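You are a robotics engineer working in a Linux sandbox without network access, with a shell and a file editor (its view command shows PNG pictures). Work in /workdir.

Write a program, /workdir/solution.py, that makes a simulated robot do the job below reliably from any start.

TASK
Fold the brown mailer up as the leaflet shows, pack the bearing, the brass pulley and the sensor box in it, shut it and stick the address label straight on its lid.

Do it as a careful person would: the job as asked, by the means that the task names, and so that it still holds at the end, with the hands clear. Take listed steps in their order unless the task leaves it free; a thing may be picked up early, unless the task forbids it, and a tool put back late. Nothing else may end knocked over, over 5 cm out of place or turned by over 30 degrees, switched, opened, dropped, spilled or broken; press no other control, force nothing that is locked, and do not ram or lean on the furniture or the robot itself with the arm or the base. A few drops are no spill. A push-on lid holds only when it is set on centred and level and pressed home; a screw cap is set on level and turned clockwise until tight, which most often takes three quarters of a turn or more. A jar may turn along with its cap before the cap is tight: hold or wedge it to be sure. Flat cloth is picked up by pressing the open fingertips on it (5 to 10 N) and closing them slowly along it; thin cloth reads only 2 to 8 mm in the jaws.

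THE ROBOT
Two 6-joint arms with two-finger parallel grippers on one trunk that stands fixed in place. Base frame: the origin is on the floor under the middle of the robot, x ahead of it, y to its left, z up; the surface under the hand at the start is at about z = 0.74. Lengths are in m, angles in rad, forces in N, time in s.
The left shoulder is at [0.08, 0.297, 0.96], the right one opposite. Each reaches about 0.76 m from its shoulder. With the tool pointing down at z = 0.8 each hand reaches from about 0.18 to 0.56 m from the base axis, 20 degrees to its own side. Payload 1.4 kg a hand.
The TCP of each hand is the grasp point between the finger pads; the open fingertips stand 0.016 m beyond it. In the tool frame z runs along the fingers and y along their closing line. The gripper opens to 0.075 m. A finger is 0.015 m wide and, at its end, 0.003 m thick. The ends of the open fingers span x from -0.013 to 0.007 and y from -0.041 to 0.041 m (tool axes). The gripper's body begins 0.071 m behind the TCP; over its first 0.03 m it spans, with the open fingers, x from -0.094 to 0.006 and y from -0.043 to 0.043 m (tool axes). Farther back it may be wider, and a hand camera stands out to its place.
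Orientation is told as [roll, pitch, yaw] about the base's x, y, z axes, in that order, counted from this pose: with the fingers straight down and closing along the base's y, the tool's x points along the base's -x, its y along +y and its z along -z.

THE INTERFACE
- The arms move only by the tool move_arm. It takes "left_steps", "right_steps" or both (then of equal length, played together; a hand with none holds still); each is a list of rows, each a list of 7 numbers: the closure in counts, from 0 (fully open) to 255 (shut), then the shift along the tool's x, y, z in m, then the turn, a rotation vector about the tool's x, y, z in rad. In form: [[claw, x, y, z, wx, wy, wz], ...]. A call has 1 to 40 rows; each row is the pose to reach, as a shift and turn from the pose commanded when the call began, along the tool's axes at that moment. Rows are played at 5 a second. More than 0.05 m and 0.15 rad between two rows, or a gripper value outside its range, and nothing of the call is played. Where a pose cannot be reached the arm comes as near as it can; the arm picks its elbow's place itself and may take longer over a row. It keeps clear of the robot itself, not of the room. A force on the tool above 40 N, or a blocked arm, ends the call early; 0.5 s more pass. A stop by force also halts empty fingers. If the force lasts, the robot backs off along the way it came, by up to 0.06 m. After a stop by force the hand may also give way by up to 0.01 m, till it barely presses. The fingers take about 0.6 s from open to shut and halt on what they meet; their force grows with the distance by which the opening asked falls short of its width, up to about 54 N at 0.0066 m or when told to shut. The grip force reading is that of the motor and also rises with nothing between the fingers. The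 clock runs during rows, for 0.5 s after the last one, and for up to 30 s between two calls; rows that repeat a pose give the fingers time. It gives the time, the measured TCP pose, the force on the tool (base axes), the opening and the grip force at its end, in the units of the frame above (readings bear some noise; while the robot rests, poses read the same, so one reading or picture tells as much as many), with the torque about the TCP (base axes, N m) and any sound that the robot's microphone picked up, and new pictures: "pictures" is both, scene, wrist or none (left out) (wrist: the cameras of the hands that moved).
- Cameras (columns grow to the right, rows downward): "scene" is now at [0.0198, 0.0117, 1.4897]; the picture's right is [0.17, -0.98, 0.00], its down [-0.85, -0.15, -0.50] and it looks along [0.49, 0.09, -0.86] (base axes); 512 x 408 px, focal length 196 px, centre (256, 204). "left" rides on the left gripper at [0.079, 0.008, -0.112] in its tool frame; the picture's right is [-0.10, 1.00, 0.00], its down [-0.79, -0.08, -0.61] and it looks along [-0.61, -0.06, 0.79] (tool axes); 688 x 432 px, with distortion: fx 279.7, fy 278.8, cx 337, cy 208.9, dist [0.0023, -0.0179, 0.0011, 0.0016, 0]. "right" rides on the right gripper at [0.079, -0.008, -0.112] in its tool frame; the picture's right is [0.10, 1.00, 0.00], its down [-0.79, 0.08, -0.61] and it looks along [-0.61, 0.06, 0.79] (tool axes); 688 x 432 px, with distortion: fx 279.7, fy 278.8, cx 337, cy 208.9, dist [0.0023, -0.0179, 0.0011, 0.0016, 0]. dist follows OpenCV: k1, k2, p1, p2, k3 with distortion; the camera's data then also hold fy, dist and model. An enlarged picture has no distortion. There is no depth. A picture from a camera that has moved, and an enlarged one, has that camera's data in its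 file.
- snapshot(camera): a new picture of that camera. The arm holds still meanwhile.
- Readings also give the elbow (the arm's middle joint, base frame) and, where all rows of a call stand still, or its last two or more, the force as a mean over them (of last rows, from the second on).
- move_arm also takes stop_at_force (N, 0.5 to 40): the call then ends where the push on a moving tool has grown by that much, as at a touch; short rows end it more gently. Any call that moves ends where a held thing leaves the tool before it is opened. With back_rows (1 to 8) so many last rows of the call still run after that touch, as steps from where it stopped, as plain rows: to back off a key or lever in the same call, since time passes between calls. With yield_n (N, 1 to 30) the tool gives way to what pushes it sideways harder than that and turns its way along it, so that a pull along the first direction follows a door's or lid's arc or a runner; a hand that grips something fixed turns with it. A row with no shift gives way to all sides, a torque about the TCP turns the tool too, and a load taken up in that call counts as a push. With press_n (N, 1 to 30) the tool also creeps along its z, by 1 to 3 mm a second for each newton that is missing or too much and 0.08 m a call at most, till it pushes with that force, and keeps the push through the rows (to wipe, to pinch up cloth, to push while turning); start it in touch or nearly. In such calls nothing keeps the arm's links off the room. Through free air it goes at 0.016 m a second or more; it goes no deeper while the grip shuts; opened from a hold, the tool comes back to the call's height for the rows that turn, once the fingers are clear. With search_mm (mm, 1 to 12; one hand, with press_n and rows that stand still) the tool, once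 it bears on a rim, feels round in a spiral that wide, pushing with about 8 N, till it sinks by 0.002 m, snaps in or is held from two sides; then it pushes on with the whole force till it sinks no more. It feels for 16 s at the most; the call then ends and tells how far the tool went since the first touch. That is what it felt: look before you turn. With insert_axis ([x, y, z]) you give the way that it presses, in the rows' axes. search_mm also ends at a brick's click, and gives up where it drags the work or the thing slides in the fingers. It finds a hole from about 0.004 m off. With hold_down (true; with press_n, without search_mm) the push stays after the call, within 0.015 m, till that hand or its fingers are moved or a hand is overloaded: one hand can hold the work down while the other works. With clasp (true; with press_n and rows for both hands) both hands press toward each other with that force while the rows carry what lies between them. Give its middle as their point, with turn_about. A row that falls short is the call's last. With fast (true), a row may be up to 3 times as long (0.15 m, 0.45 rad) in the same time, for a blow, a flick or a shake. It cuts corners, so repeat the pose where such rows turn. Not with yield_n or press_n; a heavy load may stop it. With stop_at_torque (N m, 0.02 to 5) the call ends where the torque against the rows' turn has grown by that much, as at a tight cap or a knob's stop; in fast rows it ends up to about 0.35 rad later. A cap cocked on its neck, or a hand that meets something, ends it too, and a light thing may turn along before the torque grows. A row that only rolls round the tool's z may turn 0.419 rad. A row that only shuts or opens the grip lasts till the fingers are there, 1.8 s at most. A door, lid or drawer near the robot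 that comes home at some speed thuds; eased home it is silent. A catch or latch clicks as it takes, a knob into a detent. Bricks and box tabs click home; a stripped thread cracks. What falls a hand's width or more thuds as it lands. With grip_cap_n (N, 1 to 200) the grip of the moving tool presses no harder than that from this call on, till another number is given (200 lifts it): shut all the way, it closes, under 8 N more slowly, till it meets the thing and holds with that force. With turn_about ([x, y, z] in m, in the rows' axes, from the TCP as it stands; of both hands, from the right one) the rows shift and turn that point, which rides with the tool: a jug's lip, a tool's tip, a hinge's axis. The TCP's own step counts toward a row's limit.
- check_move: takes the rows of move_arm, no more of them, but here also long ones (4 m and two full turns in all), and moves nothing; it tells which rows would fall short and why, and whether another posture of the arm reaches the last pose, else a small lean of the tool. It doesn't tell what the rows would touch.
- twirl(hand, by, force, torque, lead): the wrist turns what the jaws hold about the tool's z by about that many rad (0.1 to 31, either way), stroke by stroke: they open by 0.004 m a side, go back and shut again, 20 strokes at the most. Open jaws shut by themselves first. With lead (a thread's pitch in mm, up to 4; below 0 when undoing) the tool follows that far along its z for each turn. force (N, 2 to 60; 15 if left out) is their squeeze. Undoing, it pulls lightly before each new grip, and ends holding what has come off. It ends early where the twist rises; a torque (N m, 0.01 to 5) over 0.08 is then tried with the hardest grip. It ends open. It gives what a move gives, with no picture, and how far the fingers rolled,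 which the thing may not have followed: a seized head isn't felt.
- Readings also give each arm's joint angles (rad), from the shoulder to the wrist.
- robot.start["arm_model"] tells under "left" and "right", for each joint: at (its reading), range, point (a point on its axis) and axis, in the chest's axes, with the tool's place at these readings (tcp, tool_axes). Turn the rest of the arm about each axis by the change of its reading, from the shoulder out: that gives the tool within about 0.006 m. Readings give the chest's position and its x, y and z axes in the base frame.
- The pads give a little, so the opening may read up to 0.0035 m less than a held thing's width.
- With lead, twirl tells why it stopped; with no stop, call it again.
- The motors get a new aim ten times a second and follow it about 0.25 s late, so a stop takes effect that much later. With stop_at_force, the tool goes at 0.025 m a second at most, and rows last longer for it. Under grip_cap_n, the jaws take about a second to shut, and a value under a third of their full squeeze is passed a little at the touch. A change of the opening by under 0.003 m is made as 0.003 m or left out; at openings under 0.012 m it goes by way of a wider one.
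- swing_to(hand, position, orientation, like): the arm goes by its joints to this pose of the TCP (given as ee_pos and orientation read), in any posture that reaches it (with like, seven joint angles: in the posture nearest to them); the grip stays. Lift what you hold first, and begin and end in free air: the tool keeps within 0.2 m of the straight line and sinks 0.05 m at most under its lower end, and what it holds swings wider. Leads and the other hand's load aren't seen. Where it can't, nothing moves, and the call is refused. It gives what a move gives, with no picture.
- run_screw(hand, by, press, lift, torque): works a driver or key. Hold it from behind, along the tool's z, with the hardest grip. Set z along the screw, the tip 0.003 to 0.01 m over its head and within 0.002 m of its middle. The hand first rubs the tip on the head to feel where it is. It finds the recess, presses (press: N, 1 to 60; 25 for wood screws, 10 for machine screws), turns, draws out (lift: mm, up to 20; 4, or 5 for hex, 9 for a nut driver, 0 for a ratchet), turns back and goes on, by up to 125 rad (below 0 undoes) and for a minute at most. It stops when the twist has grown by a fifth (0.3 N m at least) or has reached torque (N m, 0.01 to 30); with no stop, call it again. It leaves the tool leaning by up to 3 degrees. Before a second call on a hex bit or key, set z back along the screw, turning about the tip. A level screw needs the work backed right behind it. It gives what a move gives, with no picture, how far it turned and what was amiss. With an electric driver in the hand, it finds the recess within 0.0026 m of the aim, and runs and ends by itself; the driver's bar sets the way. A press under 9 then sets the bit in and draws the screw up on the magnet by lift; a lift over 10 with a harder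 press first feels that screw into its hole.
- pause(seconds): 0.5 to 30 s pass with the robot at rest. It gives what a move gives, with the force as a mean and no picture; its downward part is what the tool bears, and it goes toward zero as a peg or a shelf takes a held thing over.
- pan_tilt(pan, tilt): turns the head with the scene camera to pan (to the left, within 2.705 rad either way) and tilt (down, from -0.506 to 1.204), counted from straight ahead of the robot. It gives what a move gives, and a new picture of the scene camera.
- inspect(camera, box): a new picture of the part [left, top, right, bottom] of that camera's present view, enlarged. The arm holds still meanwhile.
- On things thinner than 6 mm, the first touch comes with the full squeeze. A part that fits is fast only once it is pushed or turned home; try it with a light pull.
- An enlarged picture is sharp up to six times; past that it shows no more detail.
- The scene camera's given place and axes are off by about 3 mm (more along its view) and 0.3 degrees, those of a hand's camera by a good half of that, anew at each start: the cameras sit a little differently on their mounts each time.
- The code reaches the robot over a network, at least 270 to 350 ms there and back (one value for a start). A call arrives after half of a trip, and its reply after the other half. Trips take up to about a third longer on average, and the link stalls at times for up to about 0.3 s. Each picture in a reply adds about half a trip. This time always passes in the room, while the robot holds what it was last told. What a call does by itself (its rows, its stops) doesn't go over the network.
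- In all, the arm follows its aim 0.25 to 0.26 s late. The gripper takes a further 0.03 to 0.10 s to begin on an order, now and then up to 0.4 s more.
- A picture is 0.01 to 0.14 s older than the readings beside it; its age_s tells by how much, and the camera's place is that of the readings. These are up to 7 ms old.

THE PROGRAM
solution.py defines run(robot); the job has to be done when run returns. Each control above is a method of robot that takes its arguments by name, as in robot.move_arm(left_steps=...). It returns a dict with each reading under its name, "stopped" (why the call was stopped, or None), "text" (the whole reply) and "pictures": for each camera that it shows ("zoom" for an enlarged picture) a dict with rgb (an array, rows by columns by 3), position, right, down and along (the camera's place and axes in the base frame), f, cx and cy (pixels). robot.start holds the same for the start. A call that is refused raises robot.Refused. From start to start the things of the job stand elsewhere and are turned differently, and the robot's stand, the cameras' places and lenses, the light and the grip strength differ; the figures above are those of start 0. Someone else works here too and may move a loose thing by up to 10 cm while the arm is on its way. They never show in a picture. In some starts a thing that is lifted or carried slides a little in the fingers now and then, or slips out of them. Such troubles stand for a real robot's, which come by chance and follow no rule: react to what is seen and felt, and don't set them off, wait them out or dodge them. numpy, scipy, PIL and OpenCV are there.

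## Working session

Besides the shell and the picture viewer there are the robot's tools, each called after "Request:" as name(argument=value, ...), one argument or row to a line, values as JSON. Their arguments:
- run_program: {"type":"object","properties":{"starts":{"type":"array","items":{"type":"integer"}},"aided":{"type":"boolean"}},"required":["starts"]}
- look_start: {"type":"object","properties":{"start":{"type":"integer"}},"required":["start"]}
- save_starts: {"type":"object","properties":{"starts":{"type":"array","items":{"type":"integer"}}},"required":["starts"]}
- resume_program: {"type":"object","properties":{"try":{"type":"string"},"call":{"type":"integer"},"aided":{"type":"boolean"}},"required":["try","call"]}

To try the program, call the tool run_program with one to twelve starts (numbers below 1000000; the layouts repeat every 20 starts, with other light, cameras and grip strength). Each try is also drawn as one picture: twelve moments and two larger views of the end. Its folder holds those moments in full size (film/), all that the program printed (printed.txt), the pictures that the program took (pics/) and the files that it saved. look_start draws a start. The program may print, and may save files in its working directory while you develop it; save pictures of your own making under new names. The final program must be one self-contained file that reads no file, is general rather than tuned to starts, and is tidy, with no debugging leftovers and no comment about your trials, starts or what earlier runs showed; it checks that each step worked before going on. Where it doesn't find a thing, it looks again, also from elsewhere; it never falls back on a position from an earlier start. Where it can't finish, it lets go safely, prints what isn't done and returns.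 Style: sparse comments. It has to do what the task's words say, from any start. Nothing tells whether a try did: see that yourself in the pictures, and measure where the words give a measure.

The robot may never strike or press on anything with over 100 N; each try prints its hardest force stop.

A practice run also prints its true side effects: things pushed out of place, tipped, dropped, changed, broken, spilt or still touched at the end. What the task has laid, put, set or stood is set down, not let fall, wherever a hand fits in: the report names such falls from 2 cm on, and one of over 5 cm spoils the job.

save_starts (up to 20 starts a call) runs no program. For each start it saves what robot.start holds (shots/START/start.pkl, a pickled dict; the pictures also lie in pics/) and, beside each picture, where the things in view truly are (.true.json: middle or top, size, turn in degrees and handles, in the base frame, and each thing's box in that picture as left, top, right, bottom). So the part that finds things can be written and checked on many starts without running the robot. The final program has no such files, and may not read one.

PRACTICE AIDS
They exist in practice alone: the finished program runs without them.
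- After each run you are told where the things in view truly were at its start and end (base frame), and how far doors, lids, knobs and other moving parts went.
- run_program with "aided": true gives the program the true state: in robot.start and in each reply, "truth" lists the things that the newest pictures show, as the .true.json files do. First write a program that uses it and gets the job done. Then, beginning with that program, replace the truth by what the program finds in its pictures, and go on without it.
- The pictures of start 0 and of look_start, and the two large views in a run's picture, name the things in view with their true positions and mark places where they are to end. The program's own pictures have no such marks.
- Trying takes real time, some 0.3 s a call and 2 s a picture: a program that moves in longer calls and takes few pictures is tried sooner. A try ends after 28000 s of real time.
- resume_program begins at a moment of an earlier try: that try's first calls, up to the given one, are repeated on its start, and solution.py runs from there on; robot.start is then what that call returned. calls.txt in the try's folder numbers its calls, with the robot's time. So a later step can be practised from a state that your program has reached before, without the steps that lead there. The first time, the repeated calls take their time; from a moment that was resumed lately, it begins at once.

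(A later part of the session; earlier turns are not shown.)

Request:
run_program(
  starts=[170,189,171,172,173,175,177,178,180,181,184,186],
  aided=true,
)

```text
start 170: the program ran to its end; ended at 922 s after 347 calls; force stops 0; side effects: none; picture: runs/097_start170/film.png
truly, at the start (base frame, m): brown mailer middle [0.374, 0.086, 0.741], turned 124.0 degrees; bearing middle [0.561, 0.427, 0.749], turned -11.0 degrees; brown mailer inside top [0.37, 0.084, 0.743], turned 124.0 degrees; brass pulley middle [0.284, 0.304, 0.753], turned 104.0 degrees; sensor box middle [0.512, 0.252, 0.753], turned -22.0 degrees; address label middle [0.566, -0.249, 0.815], turned -115.0 degrees; brown mailer lid middle [0.246, -0.001, 0.741], turned to -0.0 degrees (shut 90.0, open 0.0); brown mailer right inner wall middle [0.276, 0.23, 0.741], turned to 0.0 degrees (shut 90.0, open 0.0); brown mailer back wall middle [0.309, 0.042, 0.741], turned to -0.0 degrees (shut 90.0, open 0.0); brown mailer right wall top middle [0.292, 0.206, 0.741], turned to 0.0 degrees (shut 90.0, open 0.0); brown mailer right outer wall middle [0.309, 0.181, 0.741], turned to -0.0 degrees (shut 90.0, open 0.0); brown mailer left lid wing middle [0.3, -0.081, 0.741], turned to 0.0 degrees (shut 90.0, open 0.0); brown mailer right front ear middle [0.376, 0.218, 0.741], turned to -0.0 degrees (shut 90.0, open 0.0); brown mailer tuck flap middle [0.186, -0.042, 0.741], turned to -0.0 degrees (shut 90.0, open 0.0); brown mailer left back ear middle [0.371, -0.046, 0.741], turned to 0.0 degrees (shut 90.0, open 0.0); brown mailer right lid wing middle [0.191, 0.078, 0.741], turned to 0.0 degrees (shut 90.0, open 0.0)
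truly, at the end (base frame, m): brown mailer middle [0.446, 0.019, 0.741], turned -91.0 degrees; sensor box middle [0.447, 0.046, 0.756], turned -1.0 degrees; address label middle [0.448, -0.003, 0.794], turned -92.0 degrees
truly, parts that move: brown mailer lid turns from 90 (shut) to 0 (open) degrees: -0 at the start, -3.5 to 91.5 on the way, 91.5 at the end; brown mailer right inner wall turns from 90 (shut) to 0 (open) degrees: 0 at the start, 0 to 99.3 on the way, 87.2 at the end; brown mailer back wall turns from 90 (shut) to 0 (open) degrees: -0 at the start, -0.1 to 147.2 on the way, 91.2 at the end; brown mailer right wall top turns from 90 (shut) to 0 (open) degrees: 0 at the start, 0 to 129 on the way, 92 at the end; brown mailer right outer wall turns from 90 (shut) to 0 (open) degrees: -0 at the start, -0 to 90.5 on the way, 89.5 at the end; brown mailer left lid wing turns from 90 (shut) to 0 (open) degrees: 0 at the start, -0.5 to 172 on the way, 103.3 at the end; brown mailer right front ear turns from 90 (shut) to 0 (open) degrees: -0 at the start, -4.9 to 172 on the way, 89.4 at the end; brown mailer tuck flap turns from 90 (shut) to 0 (open) degrees: -0 at the start, -0.1 to 125.4 on the way, 88 at the end

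start 189: the program ran to its end; ended at 770 s after 303 calls; force stops 0; side effects: none; picture: runs/097_start189/film.png
truly, at the start (base frame, m): brown mailer middle [0.269, -0.191, 0.741], turned -70.0 degrees; bearing middle [0.401, 0.04, 0.749], turned -127.0 degrees; brown mailer inside top [0.273, -0.19, 0.743], turned -70.0 degrees; brass pulley middle [0.376, 0.17, 0.753], turned -142.0 degrees; sensor box middle [0.233, 0.256, 0.753], turned -110.0 degrees; address label middle [0.443, -0.44, 0.815], turned -113.0 degrees; brown mailer right back ear middle [0.378, -0.265, 0.741], turned to 0.0 degrees (shut 90.0, open 0.0); brown mailer right outer wall middle [0.309, -0.299, 0.741], turned to -0.0 degrees (shut 90.0, open 0.0); brown mailer right wall top middle [0.319, -0.327, 0.741], turned to -0.0 degrees (shut 90.0, open 0.0); brown mailer back wall middle [0.343, -0.164, 0.741], turned to -0.0 degrees (shut 90.0, open 0.0); brown mailer right inner wall middle [0.329, -0.354, 0.741], turned to -0.0 degrees (shut 90.0, open 0.0); brown mailer right lid wing middle [0.448, -0.228, 0.741], turned to 0.0 degrees (shut 90.0, open 0.0); brown mailer right front ear middle [0.234, -0.318, 0.741], turned to -0.0 degrees (shut 90.0, open 0.0); brown mailer lid middle [0.414, -0.138, 0.741], turned to -0.0 degrees (shut 90.0, open 0.0); brown mailer front wall middle [0.196, -0.218, 0.741], turned to 0.0 degrees (shut 90.0, open 0.0); brown mailer left back ear middle [0.304, -0.064, 0.741], turned to 0.0 degrees (shut 90.0, open 0.0)
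truly, at the end (base frame, m): brown mailer middle [0.4, -0.001, 0.741], turned -91.0 degrees; bearing middle [0.423, -0.041, 0.752], turned -87.0 degrees; brown mailer inside top [0.404, -0.001, 0.743], turned -91.0 degrees; brass pulley middle [0.38, -0.037, 0.756], turned -141.0 degrees; sensor box middle [0.403, 0.023, 0.756], turned -180.0 degrees; address label middle [0.443, -0.44, 0.815], turned -113.0 degrees; label feeder middle [0.484, -0.457, 0.777], turned -113.0 degrees
truly, parts that move: brown mailer right back ear turns from 90 (shut) to 0 (open) degrees: 0 at the start, -20.1 to 160.2 on the way, 89.4 at the end; brown mailer right outer wall turns from 90 (shut) to 0 (open) degrees: -0 at the start, -0 to 90.5 on the way, 89.5 at the end; brown mailer right wall top turns from 90 (shut) to 0 (open) degrees: -0 at the start, -0 to 127.6 on the way, 85.6 at the end; brown mailer back wall turns from 90 (shut) to 0 (open) degrees: -0 at the start, -0 to 146.7 on the way, 89.8 at the end; brown mailer right inner wall turns from 90 (shut) to 0 (open) degrees: -0 at the start, -0 to 109.3 on the way, 94 at the end; brown mailer right lid wing turns from 90 (shut) to 0 (open) degrees: 0 at the start, -25.4 to 154.9 on the way, 83.4 at the end; brown mailer right front ear turns from 90 (shut) to 0 (open) degrees: -0 at the start, -5.5 to 167.9 on the way, 89.4 at the end; brown mailer lid turns from 90 (shut) to 0 (open) degrees: -0 at the start, -5.6 to 7.8 on the way, -1.5 at the end

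start 171: the program ran to its end; ended at 879 s after 342 calls; force stops 0; side effects: none; picture: runs/097_start171/film.png
truly, at the start (base frame, m): brown mailer middle [0.337, -0.068, 0.741], turned -50.0 degrees; bearing middle [0.559, 0.181, 0.749], turned -95.0 degrees; brown mailer inside top [0.34, -0.066, 0.743], turned -50.0 degrees; brass pulley middle [0.466, 0.296, 0.753], turned 82.0 degrees; sensor box middle [0.289, 0.284, 0.753], turned -6.0 degrees; address label middle [0.537, -0.418, 0.815], turned -69.0 degrees; brown mailer left lid wing middle [0.396, 0.105, 0.741], turned to 0.0 degrees (shut 90.0, open 0.0); brown mailer left back ear middle [0.328, 0.063, 0.741], turned to 0.0 degrees (shut 90.0, open 0.0); brown mailer front wall middle [0.278, -0.118, 0.741], turned to 0.0 degrees (shut 90.0, open 0.0); brown mailer right front ear middle [0.347, -0.2, 0.741], turned to -0.0 degrees (shut 90.0, open 0.0); brown mailer tuck flap middle [0.512, 0.077, 0.741], turned to -0.0 degrees (shut 90.0, open 0.0); brown mailer lid middle [0.456, 0.03, 0.741], turned to -0.0 degrees (shut 90.0, open 0.0); brown mailer right outer wall middle [0.411, -0.157, 0.741], turned to -0.0 degrees (shut 90.0, open 0.0); brown mailer left inner wall middle [0.226, 0.066, 0.741], turned to -0.0 degrees (shut 90.0, open 0.0); brown mailer left wall top middle [0.245, 0.043, 0.741], turned to -0.0 degrees (shut 90.0, open 0.0); brown mailer right wall top middle [0.43, -0.18, 0.741], turned to -0.0 degrees (shut 90.0, open 0.0)
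truly, at the end (base frame, m): brown mailer middle [0.443, 0.015, 0.741], turned -92.0 degrees; sensor box middle [0.444, 0.041, 0.756], turned -3.0 degrees; address label middle [0.442, -0.009, 0.794], turned -93.0 degrees; label feeder middle [0.578, -0.402, 0.777], turned -69.0 degrees
truly, parts that move: brown mailer left lid wing turns from 90 (shut) to 0 (open) degrees: 0 at the start, -0.8 to 172 on the way, 103.3 at the end; brown mailer left back ear turns from 90 (shut) to 0 (open) degrees: 0 at the start, -21.4 to 172 on the way, 89.5 at the end; brown mailer front wall turns from 90 (shut) to 0 (open) degrees: 0 at the start, 0 to 137 on the way, 89.3 at the end; brown mailer right front ear turns from 90 (shut) to 0 (open) degrees: -0 at the start, -3 to 171.9 on the way, 89.4 at the end; brown mailer tuck flap turns from 90 (shut) to 0 (open) degrees: -0 at the start, -0 to 125 on the way, 88 at the end; brown mailer lid turns from 90 (shut) to 0 (open) degrees: -0 at the start, -3 to 91.5 on the way, 91.5 at the end; brown mailer right outer wall turns from 90 (shut) to 0 (open) degrees: -0 at the start, -0 to 90.5 on the way, 89.5 at the end; brown mailer left inner wall turns from 90 (shut) to 0 (open) degrees: -0 at the start, -0 to 109.9 on the way, 97.9 at the end

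start 172: the program ran to its end; ended at 958 s after 375 calls; force stops 0; side effects: none; picture: runs/097_start172/film.png
truly, at the start (base frame, m): brown mailer middle [0.537, -0.116, 0.741], turned 108.0 degrees; bearing middle [0.319, 0.286, 0.749], turned 115.0 degrees; brown mailer inside top [0.533, -0.117, 0.743], turned 108.0 degrees; brass pulley middle [0.33, 0.053, 0.753], turned 26.0 degrees; sensor box middle [0.347, 0.17, 0.753], turned 17.0 degrees; address label middle [0.369, -0.385, 0.815], turned -101.0 degrees; brown mailer tuck flap middle [0.321, -0.187, 0.741], turned to -0.0 degrees (shut 90.0, open 0.0); brown mailer lid middle [0.39, -0.164, 0.741], turned to -0.0 degrees (shut 90.0, open 0.0); brown mailer left lid wing middle [0.419, -0.256, 0.741], turned to 0.0 degrees (shut 90.0, open 0.0); brown mailer right lid wing middle [0.359, -0.073, 0.741], turned to 0.0 degrees (shut 90.0, open 0.0); brown mailer right inner wall middle [0.482, 0.049, 0.741], turned to -0.0 degrees (shut 90.0, open 0.0); brown mailer back wall middle [0.462, -0.14, 0.741], turned to -0.0 degrees (shut 90.0, open 0.0); label feeder middle [0.412, -0.393, 0.777], turned -101.0 degrees; brown mailer right back ear middle [0.43, -0.038, 0.741], turned to 0.0 degrees (shut 90.0, open 0.0); brown mailer left back ear middle [0.497, -0.242, 0.741], turned to 0.0 degrees (shut 90.0, open 0.0); brown mailer right wall top middle [0.491, 0.022, 0.741], turned to -0.0 degrees (shut 90.0, open 0.0)
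truly, at the end (base frame, m): brown mailer middle [0.448, 0.016, 0.741], turned -91.0 degrees; sensor box middle [0.451, 0.04, 0.756], turned -2.0 degrees; address label middle [0.442, 0.0, 0.794], turned -91.0 degrees; label feeder middle [0.412, -0.393, 0.777], turned -101.0 degrees
truly, parts that move: brown mailer tuck flap turns from 90 (shut) to 0 (open) degrees: -0 at the start, -0 to 140.3 on the way, 88.1 at the end; brown mailer lid turns from 90 (shut) to 0 (open) degrees: -0 at the start, -4 to 91.5 on the way, 91.4 at the end; brown mailer left lid wing turns from 90 (shut) to 0 (open) degrees: 0 at the start, -0.8 to 172 on the way, 103.3 at the end; brown mailer right lid wing turns from 90 (shut) to 0 (open) degrees: 0 at the start, -26.9 to 156.7 on the way, 88.8 at the end; brown mailer right inner wall turns from 90 (shut) to 0 (open) degrees: -0 at the start, -0 to 105.3 on the way, 86.5 at the end; brown mailer back wall turns from 90 (shut) to 0 (open) degrees: -0 at the start, -0 to 146.8 on the way, 91.2 at the end; brown mailer right back ear turns from 90 (shut) to 0 (open) degrees: 0 at the start, -20.6 to 161.2 on the way, 89.4 at the end; brown mailer left back ear turns from 90 (shut) to 0 (open) degrees: 0 at the start, -20.6 to 172 on the way, 89.4 at the end

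start 173: the program ran to its end; ended at 867 s after 332 calls; force stops 1, the hardest at 40 N; side effects: none; picture: runs/097_start173/film.png
truly, at the start (base frame, m): brown mailer middle [0.419, 0.064, 0.741], turned 71.0 degrees; bearing middle [0.544, 0.303, 0.749], turned -10.0 degrees; brown mailer inside top [0.415, 0.066, 0.743], turned 71.0 degrees; brass pulley middle [0.537, 0.387, 0.753], turned 75.0 degrees; sensor box middle [0.458, 0.334, 0.753], turned 86.0 degrees; address label middle [0.375, -0.266, 0.815], turned -124.0 degrees; label feeder middle [0.411, -0.29, 0.777], turned -124.0 degrees; brown mailer right lid wing middle [0.303, 0.205, 0.741], turned to 0.0 degrees (shut 90.0, open 0.0); brown mailer right back ear middle [0.381, 0.191, 0.741], turned to 0.0 degrees (shut 90.0, open 0.0); brown mailer right inner wall middle [0.475, 0.229, 0.741], turned to -0.0 degrees (shut 90.0, open 0.0); brown mailer right wall top middle [0.465, 0.202, 0.741], turned to -0.0 degrees (shut 90.0, open 0.0); brown mailer right outer wall middle [0.456, 0.173, 0.741], turned to -0.0 degrees (shut 90.0, open 0.0); brown mailer lid middle [0.273, 0.114, 0.741], turned to -0.0 degrees (shut 90.0, open 0.0); brown mailer tuck flap middle [0.204, 0.137, 0.741], turned to -0.0 degrees (shut 90.0, open 0.0); brown mailer back wall middle [0.345, 0.089, 0.741], turned to -0.0 degrees (shut 90.0, open 0.0); brown mailer right front ear middle [0.526, 0.142, 0.741], turned to -0.0 degrees (shut 90.0, open 0.0)
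truly, at the end (base frame, m): brown mailer middle [0.441, 0.021, 0.741], turned -89.0 degrees; sensor box middle [0.437, 0.048, 0.756], turned 0.0 degrees; address label middle [0.441, 0.003, 0.794], turned -89.0 degrees; label feeder middle [0.411, -0.29, 0.777], turned -124.0 degrees
truly, parts that move: brown mailer right lid wing turns from 90 (shut) to 0 (open) degrees: 0 at the start, -27.5 to 156.1 on the way, 88.8 at the end; brown mailer right back ear turns from 90 (shut) to 0 (open) degrees: 0 at the start, -20.4 to 162.2 on the way, 89.4 at the end; brown mailer right inner wall turns from 90 (shut) to 0 (open) degrees: -0 at the start, -0 to 103.7 on the way, 91.7 at the end; brown mailer right wall top turns from 90 (shut) to 0 (open) degrees: -0 at the start, -0 to 127.5 on the way, 87.5 at the end; brown mailer right outer wall turns from 90 (shut) to 0 (open) degrees: -0 at the start, -0 to 90.5 on the way, 89.5 at the end; brown mailer lid turns from 90 (shut) to 0 (open) degrees: -0 at the start, -4.2 to 91.5 on the way, 91.5 at the end; brown mailer tuck flap turns from 90 (shut) to 0 (open) degrees: -0 at the start, -0 to 133 on the way, 88 at the end; brown mailer back wall turns from 90 (shut) to 0 (open) degrees: -0 at the start, -0 to 146.7 on the way, 91.2 at the end

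start 175: the program ran to its end; ended at 860 s after 325 calls; force stops 0; side effects: none; picture: runs/097_start175/film.png
truly, at the start (base frame, m): brown mailer middle [0.376, -0.044, 0.741], turned -72.0 degrees; bearing middle [0.571, 0.165, 0.749], turned -95.0 degrees; brown mailer inside top [0.38, -0.043, 0.743], turned -72.0 degrees; brass pulley middle [0.432, 0.278, 0.753], turned -55.0 degrees; sensor box middle [0.386, 0.443, 0.753], turned 29.0 degrees; address label middle [0.444, -0.347, 0.815], turned -67.0 degrees; brown mailer left inner wall middle [0.323, 0.121, 0.741], turned to -0.0 degrees (shut 90.0, open 0.0); brown mailer left wall top middle [0.332, 0.093, 0.741], turned to -0.0 degrees (shut 90.0, open 0.0); brown mailer left outer wall middle [0.341, 0.065, 0.741], turned to -0.0 degrees (shut 90.0, open 0.0); brown mailer left back ear middle [0.416, 0.081, 0.741], turned to 0.0 degrees (shut 90.0, open 0.0); label feeder middle [0.484, -0.33, 0.777], turned -67.0 degrees; brown mailer left front ear middle [0.271, 0.034, 0.741], turned to -0.0 degrees (shut 90.0, open 0.0); brown mailer left lid wing middle [0.494, 0.095, 0.741], turned to 0.0 degrees (shut 90.0, open 0.0); brown mailer back wall middle [0.451, -0.02, 0.741], turned to -0.0 degrees (shut 90.0, open 0.0); brown mailer lid middle [0.523, 0.003, 0.741], turned to -0.0 degrees (shut 90.0, open 0.0); brown mailer front wall middle [0.303, -0.068, 0.741], turned to 0.0 degrees (shut 90.0, open 0.0)
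truly, at the end (base frame, m): brown mailer middle [0.442, 0.015, 0.741], turned -92.0 degrees; sensor box middle [0.443, 0.043, 0.756], turned -1.0 degrees; address label middle [0.448, -0.006, 0.794], turned -90.0 degrees; label feeder middle [0.484, -0.33, 0.777], turned -67.0 degrees
truly, parts that move: brown mailer left inner wall turns from 90 (shut) to 0 (open) degrees: -0 at the start, -0 to 101.9 on the way, 95.6 at the end; brown mailer left wall top turns from 90 (shut) to 0 (open) degrees: -0 at the start, -0 to 99.7 on the way, 83.6 at the end; brown mailer left outer wall turns from 90 (shut) to 0 (open) degrees: -0 at the start, -0.1 to 90.6 on the way, 89.5 at the end; brown mailer left back ear turns from 90 (shut) to 0 (open) degrees: 0 at the start, -20.2 to 172 on the way, 89.4 at the end; brown mailer left front ear turns from 90 (shut) to 0 (open) degrees: -0 at the start, -3.6 to 168.7 on the way, 89.4 at the end; brown mailer left lid wing turns from 90 (shut) to 0 (open) degrees: 0 at the start, -0.8 to 172 on the way, 103.3 at the end; brown mailer back wall turns from 90 (shut) to 0 (open) degrees: -0 at the start, -0.1 to 146.6 on the way, 91.2 at the end; brown mailer lid turns from 90 (shut) to 0 (open) degrees: -0 at the start, -2.8 to 91.5 on the way, 91.5 at the end

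start 177: the program ran to its end; ended at 923 s after 361 calls; force stops 0; side effects: none; picture: runs/097_start177/film.png
truly, at the start (base frame, m): brown mailer middle [0.459, -0.06, 0.741], turned -116.0 degrees; bearing middle [0.401, 0.122, 0.749], turned -140.0 degrees; brown mailer inside top [0.463, -0.061, 0.743], turned -116.0 degrees; brass pulley middle [0.635, 0.004, 0.753], turned -34.0 degrees; sensor box middle [0.509, 0.178, 0.753], turned -152.0 degrees; address label middle [0.421, -0.449, 0.815], turned -119.0 degrees; brown mailer right inner wall middle [0.383, -0.216, 0.741], turned to -0.0 degrees (shut 90.0, open 0.0); brown mailer right wall top middle [0.396, -0.19, 0.741], turned to -0.0 degrees (shut 90.0, open 0.0); brown mailer right outer wall middle [0.409, -0.163, 0.741], turned to -0.0 degrees (shut 90.0, open 0.0); brown mailer right front ear middle [0.344, -0.122, 0.741], turned to -0.0 degrees (shut 90.0, open 0.0); brown mailer left front ear middle [0.438, 0.07, 0.741], turned to -0.0 degrees (shut 90.0, open 0.0); brown mailer front wall middle [0.39, -0.026, 0.741], turned to 0.0 degrees (shut 90.0, open 0.0); brown mailer right back ear middle [0.481, -0.19, 0.741], turned to 0.0 degrees (shut 90.0, open 0.0); brown mailer left outer wall middle [0.51, 0.044, 0.741], turned to -0.0 degrees (shut 90.0, open 0.0); brown mailer left wall top middle [0.523, 0.071, 0.741], turned to -0.0 degrees (shut 90.0, open 0.0); brown mailer left inner wall middle [0.536, 0.097, 0.741], turned to -0.0 degrees (shut 90.0, open 0.0)
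truly, at the end (base frame, m): brown mailer middle [0.447, 0.012, 0.741], turned -93.0 degrees; sensor box middle [0.451, 0.037, 0.756], turned 177.0 degrees; address label middle [0.446, -0.013, 0.794], turned -94.0 degrees; label feeder middle [0.459, -0.47, 0.777], turned -119.0 degrees
truly, parts that move: brown mailer right inner wall turns from 90 (shut) to 0 (open) degrees: -0 at the start, -0 to 100.1 on the way, 87.1 at the end; brown mailer right wall top turns from 90 (shut) to 0 (open) degrees: -0 at the start, -0 to 131.2 on the way, 92.1 at the end; brown mailer right outer wall turns from 90 (shut) to 0 (open) degrees: -0 at the start, -0 to 90.6 on the way, 89.5 at the end; brown mailer right front ear turns from 90 (shut) to 0 (open) degrees: -0 at the start, -6.7 to 172 on the way, 89.4 at the end; brown mailer left front ear turns from 90 (shut) to 0 (open) degrees: -0 at the start, -1.4 to 167.8 on the way, 89.4 at the end; brown mailer front wall turns from 90 (shut) to 0 (open) degrees: 0 at the start, 0 to 136.8 on the way, 89.3 at the end; brown mailer right back ear turns from 90 (shut) to 0 (open) degrees: 0 at the start, -24.4 to 163.2 on the way, 89.4 at the end; brown mailer left outer wall turns from 90 (shut) to 0 (open) degrees: -0 at the start, -0.1 to 90.6 on the way, 89.5 at the end

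start 178: the program ran to its end; ended at 876 s after 348 calls; force stops 0; side effects: none; picture: runs/097_start178/film.png
truly, at the start (base frame, m): brown mailer middle [0.463, -0.136, 0.741], turned -98.0 degrees; bearing middle [0.497, 0.151, 0.749], turned 111.0 degrees; brown mailer inside top [0.467, -0.137, 0.743], turned -98.0 degrees; brass pulley middle [0.304, 0.092, 0.753], turned -101.0 degrees; sensor box middle [0.448, 0.278, 0.753], turned -25.0 degrees; address label middle [0.414, -0.437, 0.815], turned -114.0 degrees; brown mailer right front ear middle [0.373, -0.232, 0.741], turned to -0.0 degrees (shut 90.0, open 0.0); brown mailer front wall middle [0.386, -0.126, 0.741], turned to 0.0 degrees (shut 90.0, open 0.0); brown mailer right outer wall middle [0.447, -0.25, 0.741], turned to -0.0 degrees (shut 90.0, open 0.0); brown mailer left front ear middle [0.401, -0.02, 0.741], turned to -0.0 degrees (shut 90.0, open 0.0); brown mailer right wall top middle [0.443, -0.28, 0.741], turned to -0.0 degrees (shut 90.0, open 0.0); brown mailer right inner wall middle [0.44, -0.308, 0.741], turned to -0.0 degrees (shut 90.0, open 0.0); brown mailer left inner wall middle [0.486, 0.036, 0.741], turned to -0.0 degrees (shut 90.0, open 0.0); brown mailer left wall top middle [0.482, 0.008, 0.741], turned to -0.0 degrees (shut 90.0, open 0.0); brown mailer left outer wall middle [0.478, -0.022, 0.741], turned to -0.0 degrees (shut 90.0, open 0.0); brown mailer right back ear middle [0.524, -0.252, 0.741], turned to 0.0 degrees (shut 90.0, open 0.0)
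truly, at the end (base frame, m): brown mailer middle [0.445, 0.012, 0.741], turned -91.0 degrees; sensor box middle [0.448, 0.037, 0.756], turned -1.0 degrees; address label middle [0.445, -0.011, 0.794], turned -91.0 degrees; label feeder middle [0.454, -0.455, 0.777], turned -114.0 degrees
truly, parts that move: brown mailer right front ear turns from 90 (shut) to 0 (open) degrees: -0 at the start, -5 to 171.9 on the way, 89.4 at the end; brown mailer front wall turns from 90 (shut) to 0 (open) degrees: 0 at the start, 0 to 138.1 on the way, 89.3 at the end; brown mailer right outer wall turns from 90 (shut) to 0 (open) degrees: -0 at the start, -0 to 90.5 on the way, 89.5 at the end; brown mailer left front ear turns from 90 (shut) to 0 (open) degrees: -0 at the start, -3.2 to 168.2 on the way, 89.4 at the end; brown mailer right wall top turns from 90 (shut) to 0 (open) degrees: -0 at the start, -0 to 127.9 on the way, 86.9 at the end; brown mailer right inner wall turns from 90 (shut) to 0 (open) degrees: -0 at the start, -1.1 to 101.8 on the way, 92.3 at the end; brown mailer left inner wall turns from 90 (shut) to 0 (open) degrees: -0 at the start, -0 to 101.8 on the way, 96.8 at the end; brown mailer left wall top turns from 90 (shut) to 0 (open) degrees: -0 at the start, -0 to 112 on the way, 82.3 at the end

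start 180: the program ran to its end; ended at 633 s after 209 calls; force stops 1, the hardest at 40 N; side effects: none; picture: runs/097_start180/film.png
truly, at the start (base frame, m): brown mailer middle [0.318, 0.12, 0.741], turned -90.0 degrees; bearing middle [0.358, 0.442, 0.749], turned 113.0 degrees; brown mailer inside top [0.322, 0.12, 0.743], turned -90.0 degrees; brass pulley middle [0.544, 0.384, 0.753], turned -2.0 degrees; sensor box middle [0.594, 0.257, 0.753], turned -125.0 degrees; address label middle [0.51, -0.261, 0.815], turned -101.0 degrees; brown mailer left inner wall middle [0.317, 0.294, 0.741], turned to -0.0 degrees (shut 90.0, open 0.0); brown mailer left wall top middle [0.317, 0.265, 0.741], turned to -0.0 degrees (shut 90.0, open 0.0); brown mailer left outer wall middle [0.317, 0.235, 0.741], turned to -0.0 degrees (shut 90.0, open 0.0); brown mailer right outer wall middle [0.318, 0.005, 0.741], turned to -0.0 degrees (shut 90.0, open 0.0); brown mailer left front ear middle [0.24, 0.227, 0.741], turned to -0.0 degrees (shut 90.0, open 0.0); brown mailer right wall top middle [0.318, -0.025, 0.741], turned to -0.0 degrees (shut 90.0, open 0.0); brown mailer right front ear middle [0.242, 0.013, 0.741], turned to -0.0 degrees (shut 90.0, open 0.0); brown mailer right inner wall middle [0.319, -0.054, 0.741], turned to -0.0 degrees (shut 90.0, open 0.0); brown mailer left back ear middle [0.394, 0.228, 0.741], turned to 0.0 degrees (shut 90.0, open 0.0); brown mailer right back ear middle [0.395, 0.013, 0.741], turned to 0.0 degrees (shut 90.0, open 0.0)
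truly, at the end (base frame, m): brown mailer middle [0.418, 0.094, 0.741], turned -88.0 degrees; brown mailer inside top [0.422, 0.094, 0.743], turned -88.0 degrees; brass pulley middle [0.544, 0.384, 0.753], turned -2.0 degrees; sensor box middle [0.436, 0.365, 0.753], turned 180.0 degrees; brown mailer left inner wall middle [0.412, 0.268, 0.743], turned to -0.0 degrees (shut 90.0, open 0.0); brown mailer left front ear middle [0.355, 0.2, 0.765], turned to -1.0 degrees (shut 90.0, open 0.0); brown mailer left wall top middle [0.413, 0.239, 0.742], turned to 0.8 degrees (shut 90.0, open 0.0); label feeder middle [0.553, -0.269, 0.777], turned -101.0 degrees; brown mailer left lid wing middle [0.481, 0.192, 0.844], turned to 0.3 degrees (shut 90.0, open 0.0); brown mailer left outer wall middle [0.414, 0.209, 0.742], turned to 0.4 degrees (shut 90.0, open 0.0); brown mailer left back ear middle [0.473, 0.203, 0.766], turned to -10.1 degrees (shut 90.0, open 0.0)
truly, parts that move: brown mailer left inner wall turns from 90 (shut) to 0 (open) degrees: -0 at the start, -0 to -0 on the way, -0 at the end; brown mailer left wall top turns from 90 (shut) to 0 (open) degrees: -0 at the start, -0 to 1.1 on the way, 0.8 at the end; brown mailer left outer wall turns from 90 (shut) to 0 (open) degrees: -0 at the start, -0.1 to 0.8 on the way, 0.4 at the end; brown mailer right outer wall turns from 90 (shut) to 0 (open) degrees: -0 at the start, -1.3 to 2.5 on the way, -0 at the end; brown mailer left front ear turns from 90 (shut) to 0 (open) degrees: -0 at the start, -1.4 to 0.1 on the way, -1 at the end; brown mailer right wall top turns from 90 (shut) to 0 (open) degrees: -0 at the start, -0.4 to 124.4 on the way, 23 at the end; brown mailer right front ear turns from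 90 (shut) to 0 (open) degrees: -0 at the start, -4.9 to 172 on the way, 83.2 at the end; brown mailer right inner wall turns from 90 (shut) to 0 (open) degrees: -0 at the start, -1.6 to 11.2 on the way, -0.4 at the end

start 181: the program ran to its end; ended at 863 s after 338 calls; force stops 0; side effects: none; picture: runs/097_start181/film.png
truly, at the start (base frame, m): brown mailer middle [0.371, -0.027, 0.741], turned -99.0 degrees; bearing middle [0.399, 0.262, 0.749], turned -117.0 degrees; brown mailer inside top [0.375, -0.028, 0.743], turned -99.0 degrees; brass pulley middle [0.486, 0.278, 0.753], turned -111.0 degrees; sensor box middle [0.547, 0.114, 0.753], turned 149.0 degrees; address label middle [0.46, -0.329, 0.815], turned -91.0 degrees; brown mailer left inner wall middle [0.399, 0.144, 0.741], turned to -0.0 degrees (shut 90.0, open 0.0); brown mailer left wall top middle [0.394, 0.116, 0.741], turned to -0.0 degrees (shut 90.0, open 0.0); brown mailer left front ear middle [0.313, 0.091, 0.741], turned to -0.0 degrees (shut 90.0, open 0.0); brown mailer left outer wall middle [0.389, 0.086, 0.741], turned to -0.0 degrees (shut 90.0, open 0.0); brown mailer right front ear middle [0.278, -0.121, 0.741], turned to -0.0 degrees (shut 90.0, open 0.0); brown mailer front wall middle [0.294, -0.015, 0.741], turned to 0.0 degrees (shut 90.0, open 0.0); brown mailer left back ear middle [0.464, 0.066, 0.741], turned to 0.0 degrees (shut 90.0, open 0.0); brown mailer right outer wall middle [0.353, -0.141, 0.741], turned to -0.0 degrees (shut 90.0, open 0.0); brown mailer right wall top middle [0.348, -0.17, 0.741], turned to -0.0 degrees (shut 90.0, open 0.0); brown mailer right inner wall middle [0.343, -0.199, 0.741], turned to -0.0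 degrees (shut 90.0, open 0.0)
truly, at the end (base frame, m): brown mailer middle [0.418, 0.042, 0.741], turned -90.0 degrees; bearing middle [0.442, 0.005, 0.752], turned -116.0 degrees; brown mailer inside top [0.422, 0.042, 0.743], turned -90.0 degrees; brass pulley middle [0.401, 0.001, 0.756], turned -113.0 degrees; sensor box middle [0.423, 0.064, 0.756], turned 180.0 degrees; address label middle [0.46, -0.329, 0.815], turned -91.0 degrees; label feeder middle [0.504, -0.33, 0.777], turned -91.0 degrees
truly, parts that move: brown mailer left inner wall turns from 90 (shut) to 0 (open) degrees: -0 at the start, -0 to 101.9 on the way, 97.2 at the end; brown mailer left wall top turns from 90 (shut) to 0 (open) degrees: -0 at the start, -0 to 99.8 on the way, 81.9 at the end; brown mailer left front ear turns from 90 (shut) to 0 (open) degrees: -0 at the start, -1.4 to 168.2 on the way, 89.4 at the end; brown mailer left outer wall turns from 90 (shut) to 0 (open) degrees: -0 at the start, -1.7 to 90.6 on the way, 89.5 at the end; brown mailer right front ear turns from 90 (shut) to 0 (open) degrees: -0 at the start, -3.6 to 171.9 on the way, 89.4 at the end; brown mailer front wall turns from 90 (shut) to 0 (open) degrees: 0 at the start, 0 to 136.7 on the way, 89.8 at the end; brown mailer left back ear turns from 90 (shut) to 0 (open) degrees: 0 at the start, -23.6 to 172 on the way, 89.5 at the end; brown mailer right outer wall turns from 90 (shut) to 0 (open) degrees: -0 at the start, -0 to 90.5 on the way, 89.5 at the end

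start 184: the program ran to its end; ended at 974 s after 368 calls; force stops 0; side effects: none; picture: runs/097_start184/film.png
truly, at the start (base frame, m): brown mailer middle [0.414, 0.144, 0.741], turned -146.0 degrees; bearing middle [0.24, 0.222, 0.749], turned 39.0 degrees; brown mailer inside top [0.416, 0.141, 0.743], turned -146.0 degrees; brass pulley middle [0.338, 0.364, 0.753], turned -146.0 degrees; sensor box middle [0.463, 0.383, 0.753], turned -165.0 degrees; address label middle [0.395, -0.251, 0.815], turned -87.0 degrees; brown mailer right inner wall middle [0.27, 0.046, 0.741], turned to -0.0 degrees (shut 90.0, open 0.0); brown mailer right wall top middle [0.294, 0.063, 0.741], turned to -0.0 degrees (shut 90.0, open 0.0); brown mailer front wall middle [0.37, 0.209, 0.741], turned to 0.0 degrees (shut 90.0, open 0.0); brown mailer right outer wall middle [0.319, 0.08, 0.741], turned to -0.0 degrees (shut 90.0, open 0.0); brown mailer right front ear middle [0.282, 0.147, 0.741], turned to -0.0 degrees (shut 90.0, open 0.0); brown mailer right back ear middle [0.368, 0.021, 0.741], turned to 0.0 degrees (shut 90.0, open 0.0); brown mailer left front ear middle [0.459, 0.268, 0.741], turned to -0.0 degrees (shut 90.0, open 0.0); brown mailer right lid wing middle [0.422, -0.038, 0.741], turned to 0.0 degrees (shut 90.0, open 0.0); brown mailer back wall middle [0.458, 0.08, 0.741], turned to -0.0 degrees (shut 90.0, open 0.0); brown mailer left outer wall middle [0.509, 0.209, 0.741], turned to -0.0 degrees (shut 90.0, open 0.0)
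truly, at the end (base frame, m): brown mailer middle [0.452, 0.013, 0.741], turned -91.0 degrees; sensor box middle [0.446, 0.038, 0.756], turned 178.0 degrees; address label middle [0.45, -0.003, 0.794], turned -90.0 degrees; label feeder middle [0.439, -0.249, 0.777], turned -87.0 degrees
truly, parts that move: brown mailer right inner wall turns from 90 (shut) to 0 (open) degrees: -0 at the start, -1.7 to 104.7 on the way, 94.5 at the end; brown mailer right wall top turns from 90 (shut) to 0 (open) degrees: -0 at the start, -0 to 129.9 on the way, 84.7 at the end; brown mailer front wall turns from 90 (shut) to 0 (open) degrees: 0 at the start, 0 to 136.9 on the way, 89.2 at the end; brown mailer right outer wall turns from 90 (shut) to 0 (open) degrees: -0 at the start, -0.1 to 90.5 on the way, 89.5 at the end; brown mailer right front ear turns from 90 (shut) to 0 (open) degrees: -0 at the start, -2.9 to 168.9 on the way, 89.4 at the end; brown mailer right back ear turns from 90 (shut) to 0 (open) degrees: 0 at the start, -21.9 to 160.5 on the way, 89.4 at the end; brown mailer left front ear turns from 90 (shut) to 0 (open) degrees: -0 at the start, -1.3 to 168.8 on the way, 89.4 at the end; brown mailer right lid wing turns from 90 (shut) to 0 (open) degrees: 0 at the start, -27.6 to 155.6 on the way, 88.8 at the end

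start 186: the program ran to its end; ended at 862 s after 342 calls; force stops 0; side effects: none; picture: runs/097_start186/film.png
truly, at the start (base frame, m): brown mailer middle [0.325, -0.153, 0.741], turned -30.0 degrees; bearing middle [0.208, 0.188, 0.749], turned -131.0 degrees; brown mailer inside top [0.327, -0.15, 0.743], turned -30.0 degrees; brass pulley middle [0.488, 0.132, 0.753], turned 132.0 degrees; sensor box middle [0.344, 0.209, 0.753], turned -94.0 degrees; address label middle [0.289, -0.435, 0.815], turned -121.0 degrees; brown mailer right front ear middle [0.379, -0.274, 0.741], turned to -0.0 degrees (shut 90.0, open 0.0); brown mailer left lid wing middle [0.32, 0.029, 0.741], turned to 0.0 degrees (shut 90.0, open 0.0); brown mailer front wall middle [0.286, -0.221, 0.741], turned to 0.0 degrees (shut 90.0, open 0.0); brown mailer right outer wall middle [0.424, -0.212, 0.741], turned to -0.0 degrees (shut 90.0, open 0.0); brown mailer right wall top middle [0.45, -0.227, 0.741], turned to -0.0 degrees (shut 90.0, open 0.0); brown mailer tuck flap middle [0.44, 0.043, 0.741], turned to -0.0 degrees (shut 90.0, open 0.0); brown mailer left back ear middle [0.271, -0.033, 0.741], turned to 0.0 degrees (shut 90.0, open 0.0); brown mailer right inner wall middle [0.475, -0.241, 0.741], turned to -0.0 degrees (shut 90.0, open 0.0); brown mailer lid middle [0.403, -0.02, 0.741], turned to -0.0 degrees (shut 90.0, open 0.0); brown mailer right back ear middle [0.456, -0.142, 0.741], turned to 0.0 degrees (shut 90.0, open 0.0)
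truly, at the end (base frame, m): brown mailer middle [0.448, 0.021, 0.741], turned -90.0 degrees; sensor box middle [0.445, 0.047, 0.756], turned -179.0 degrees; address label middle [0.447, 0.002, 0.794], turned -89.0 degrees; label feeder middle [0.327, -0.457, 0.777], turned -121.0 degrees
truly, parts that move: brown mailer right front ear turns from 90 (shut) to 0 (open) degrees: -0 at the start, -3.6 to 166.3 on the way, 89.4 at the end; brown mailer left lid wing turns from 90 (shut) to 0 (open) degrees: 0 at the start, -1.1 to 172 on the way, 103.3 at the end; brown mailer front wall turns from 90 (shut) to 0 (open) degrees: 0 at the start, 0 to 137.1 on the way, 89.3 at the end; brown mailer right outer wall turns from 90 (shut) to 0 (open) degrees: -0 at the start, -0 to 90.5 on the way, 89.5 at the end; brown mailer right wall top turns from 90 (shut) to 0 (open) degrees: -0 at the start, -0 to 126.4 on the way, 93.2 at the end; brown mailer tuck flap turns from 90 (shut) to 0 (open) degrees: -0 at the start, -0.4 to 145.1 on the way, 88.1 at the end; brown mailer left back ear turns from 90 (shut) to 0 (open) degrees: 0 at the start, -19.5 to 172 on the way, 89.4 at the end; brown mailer right inner wall turns from 90 (shut) to 0 (open) degrees: -0 at the start, -1.3 to 113.4 on the way, 86 at the end
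```

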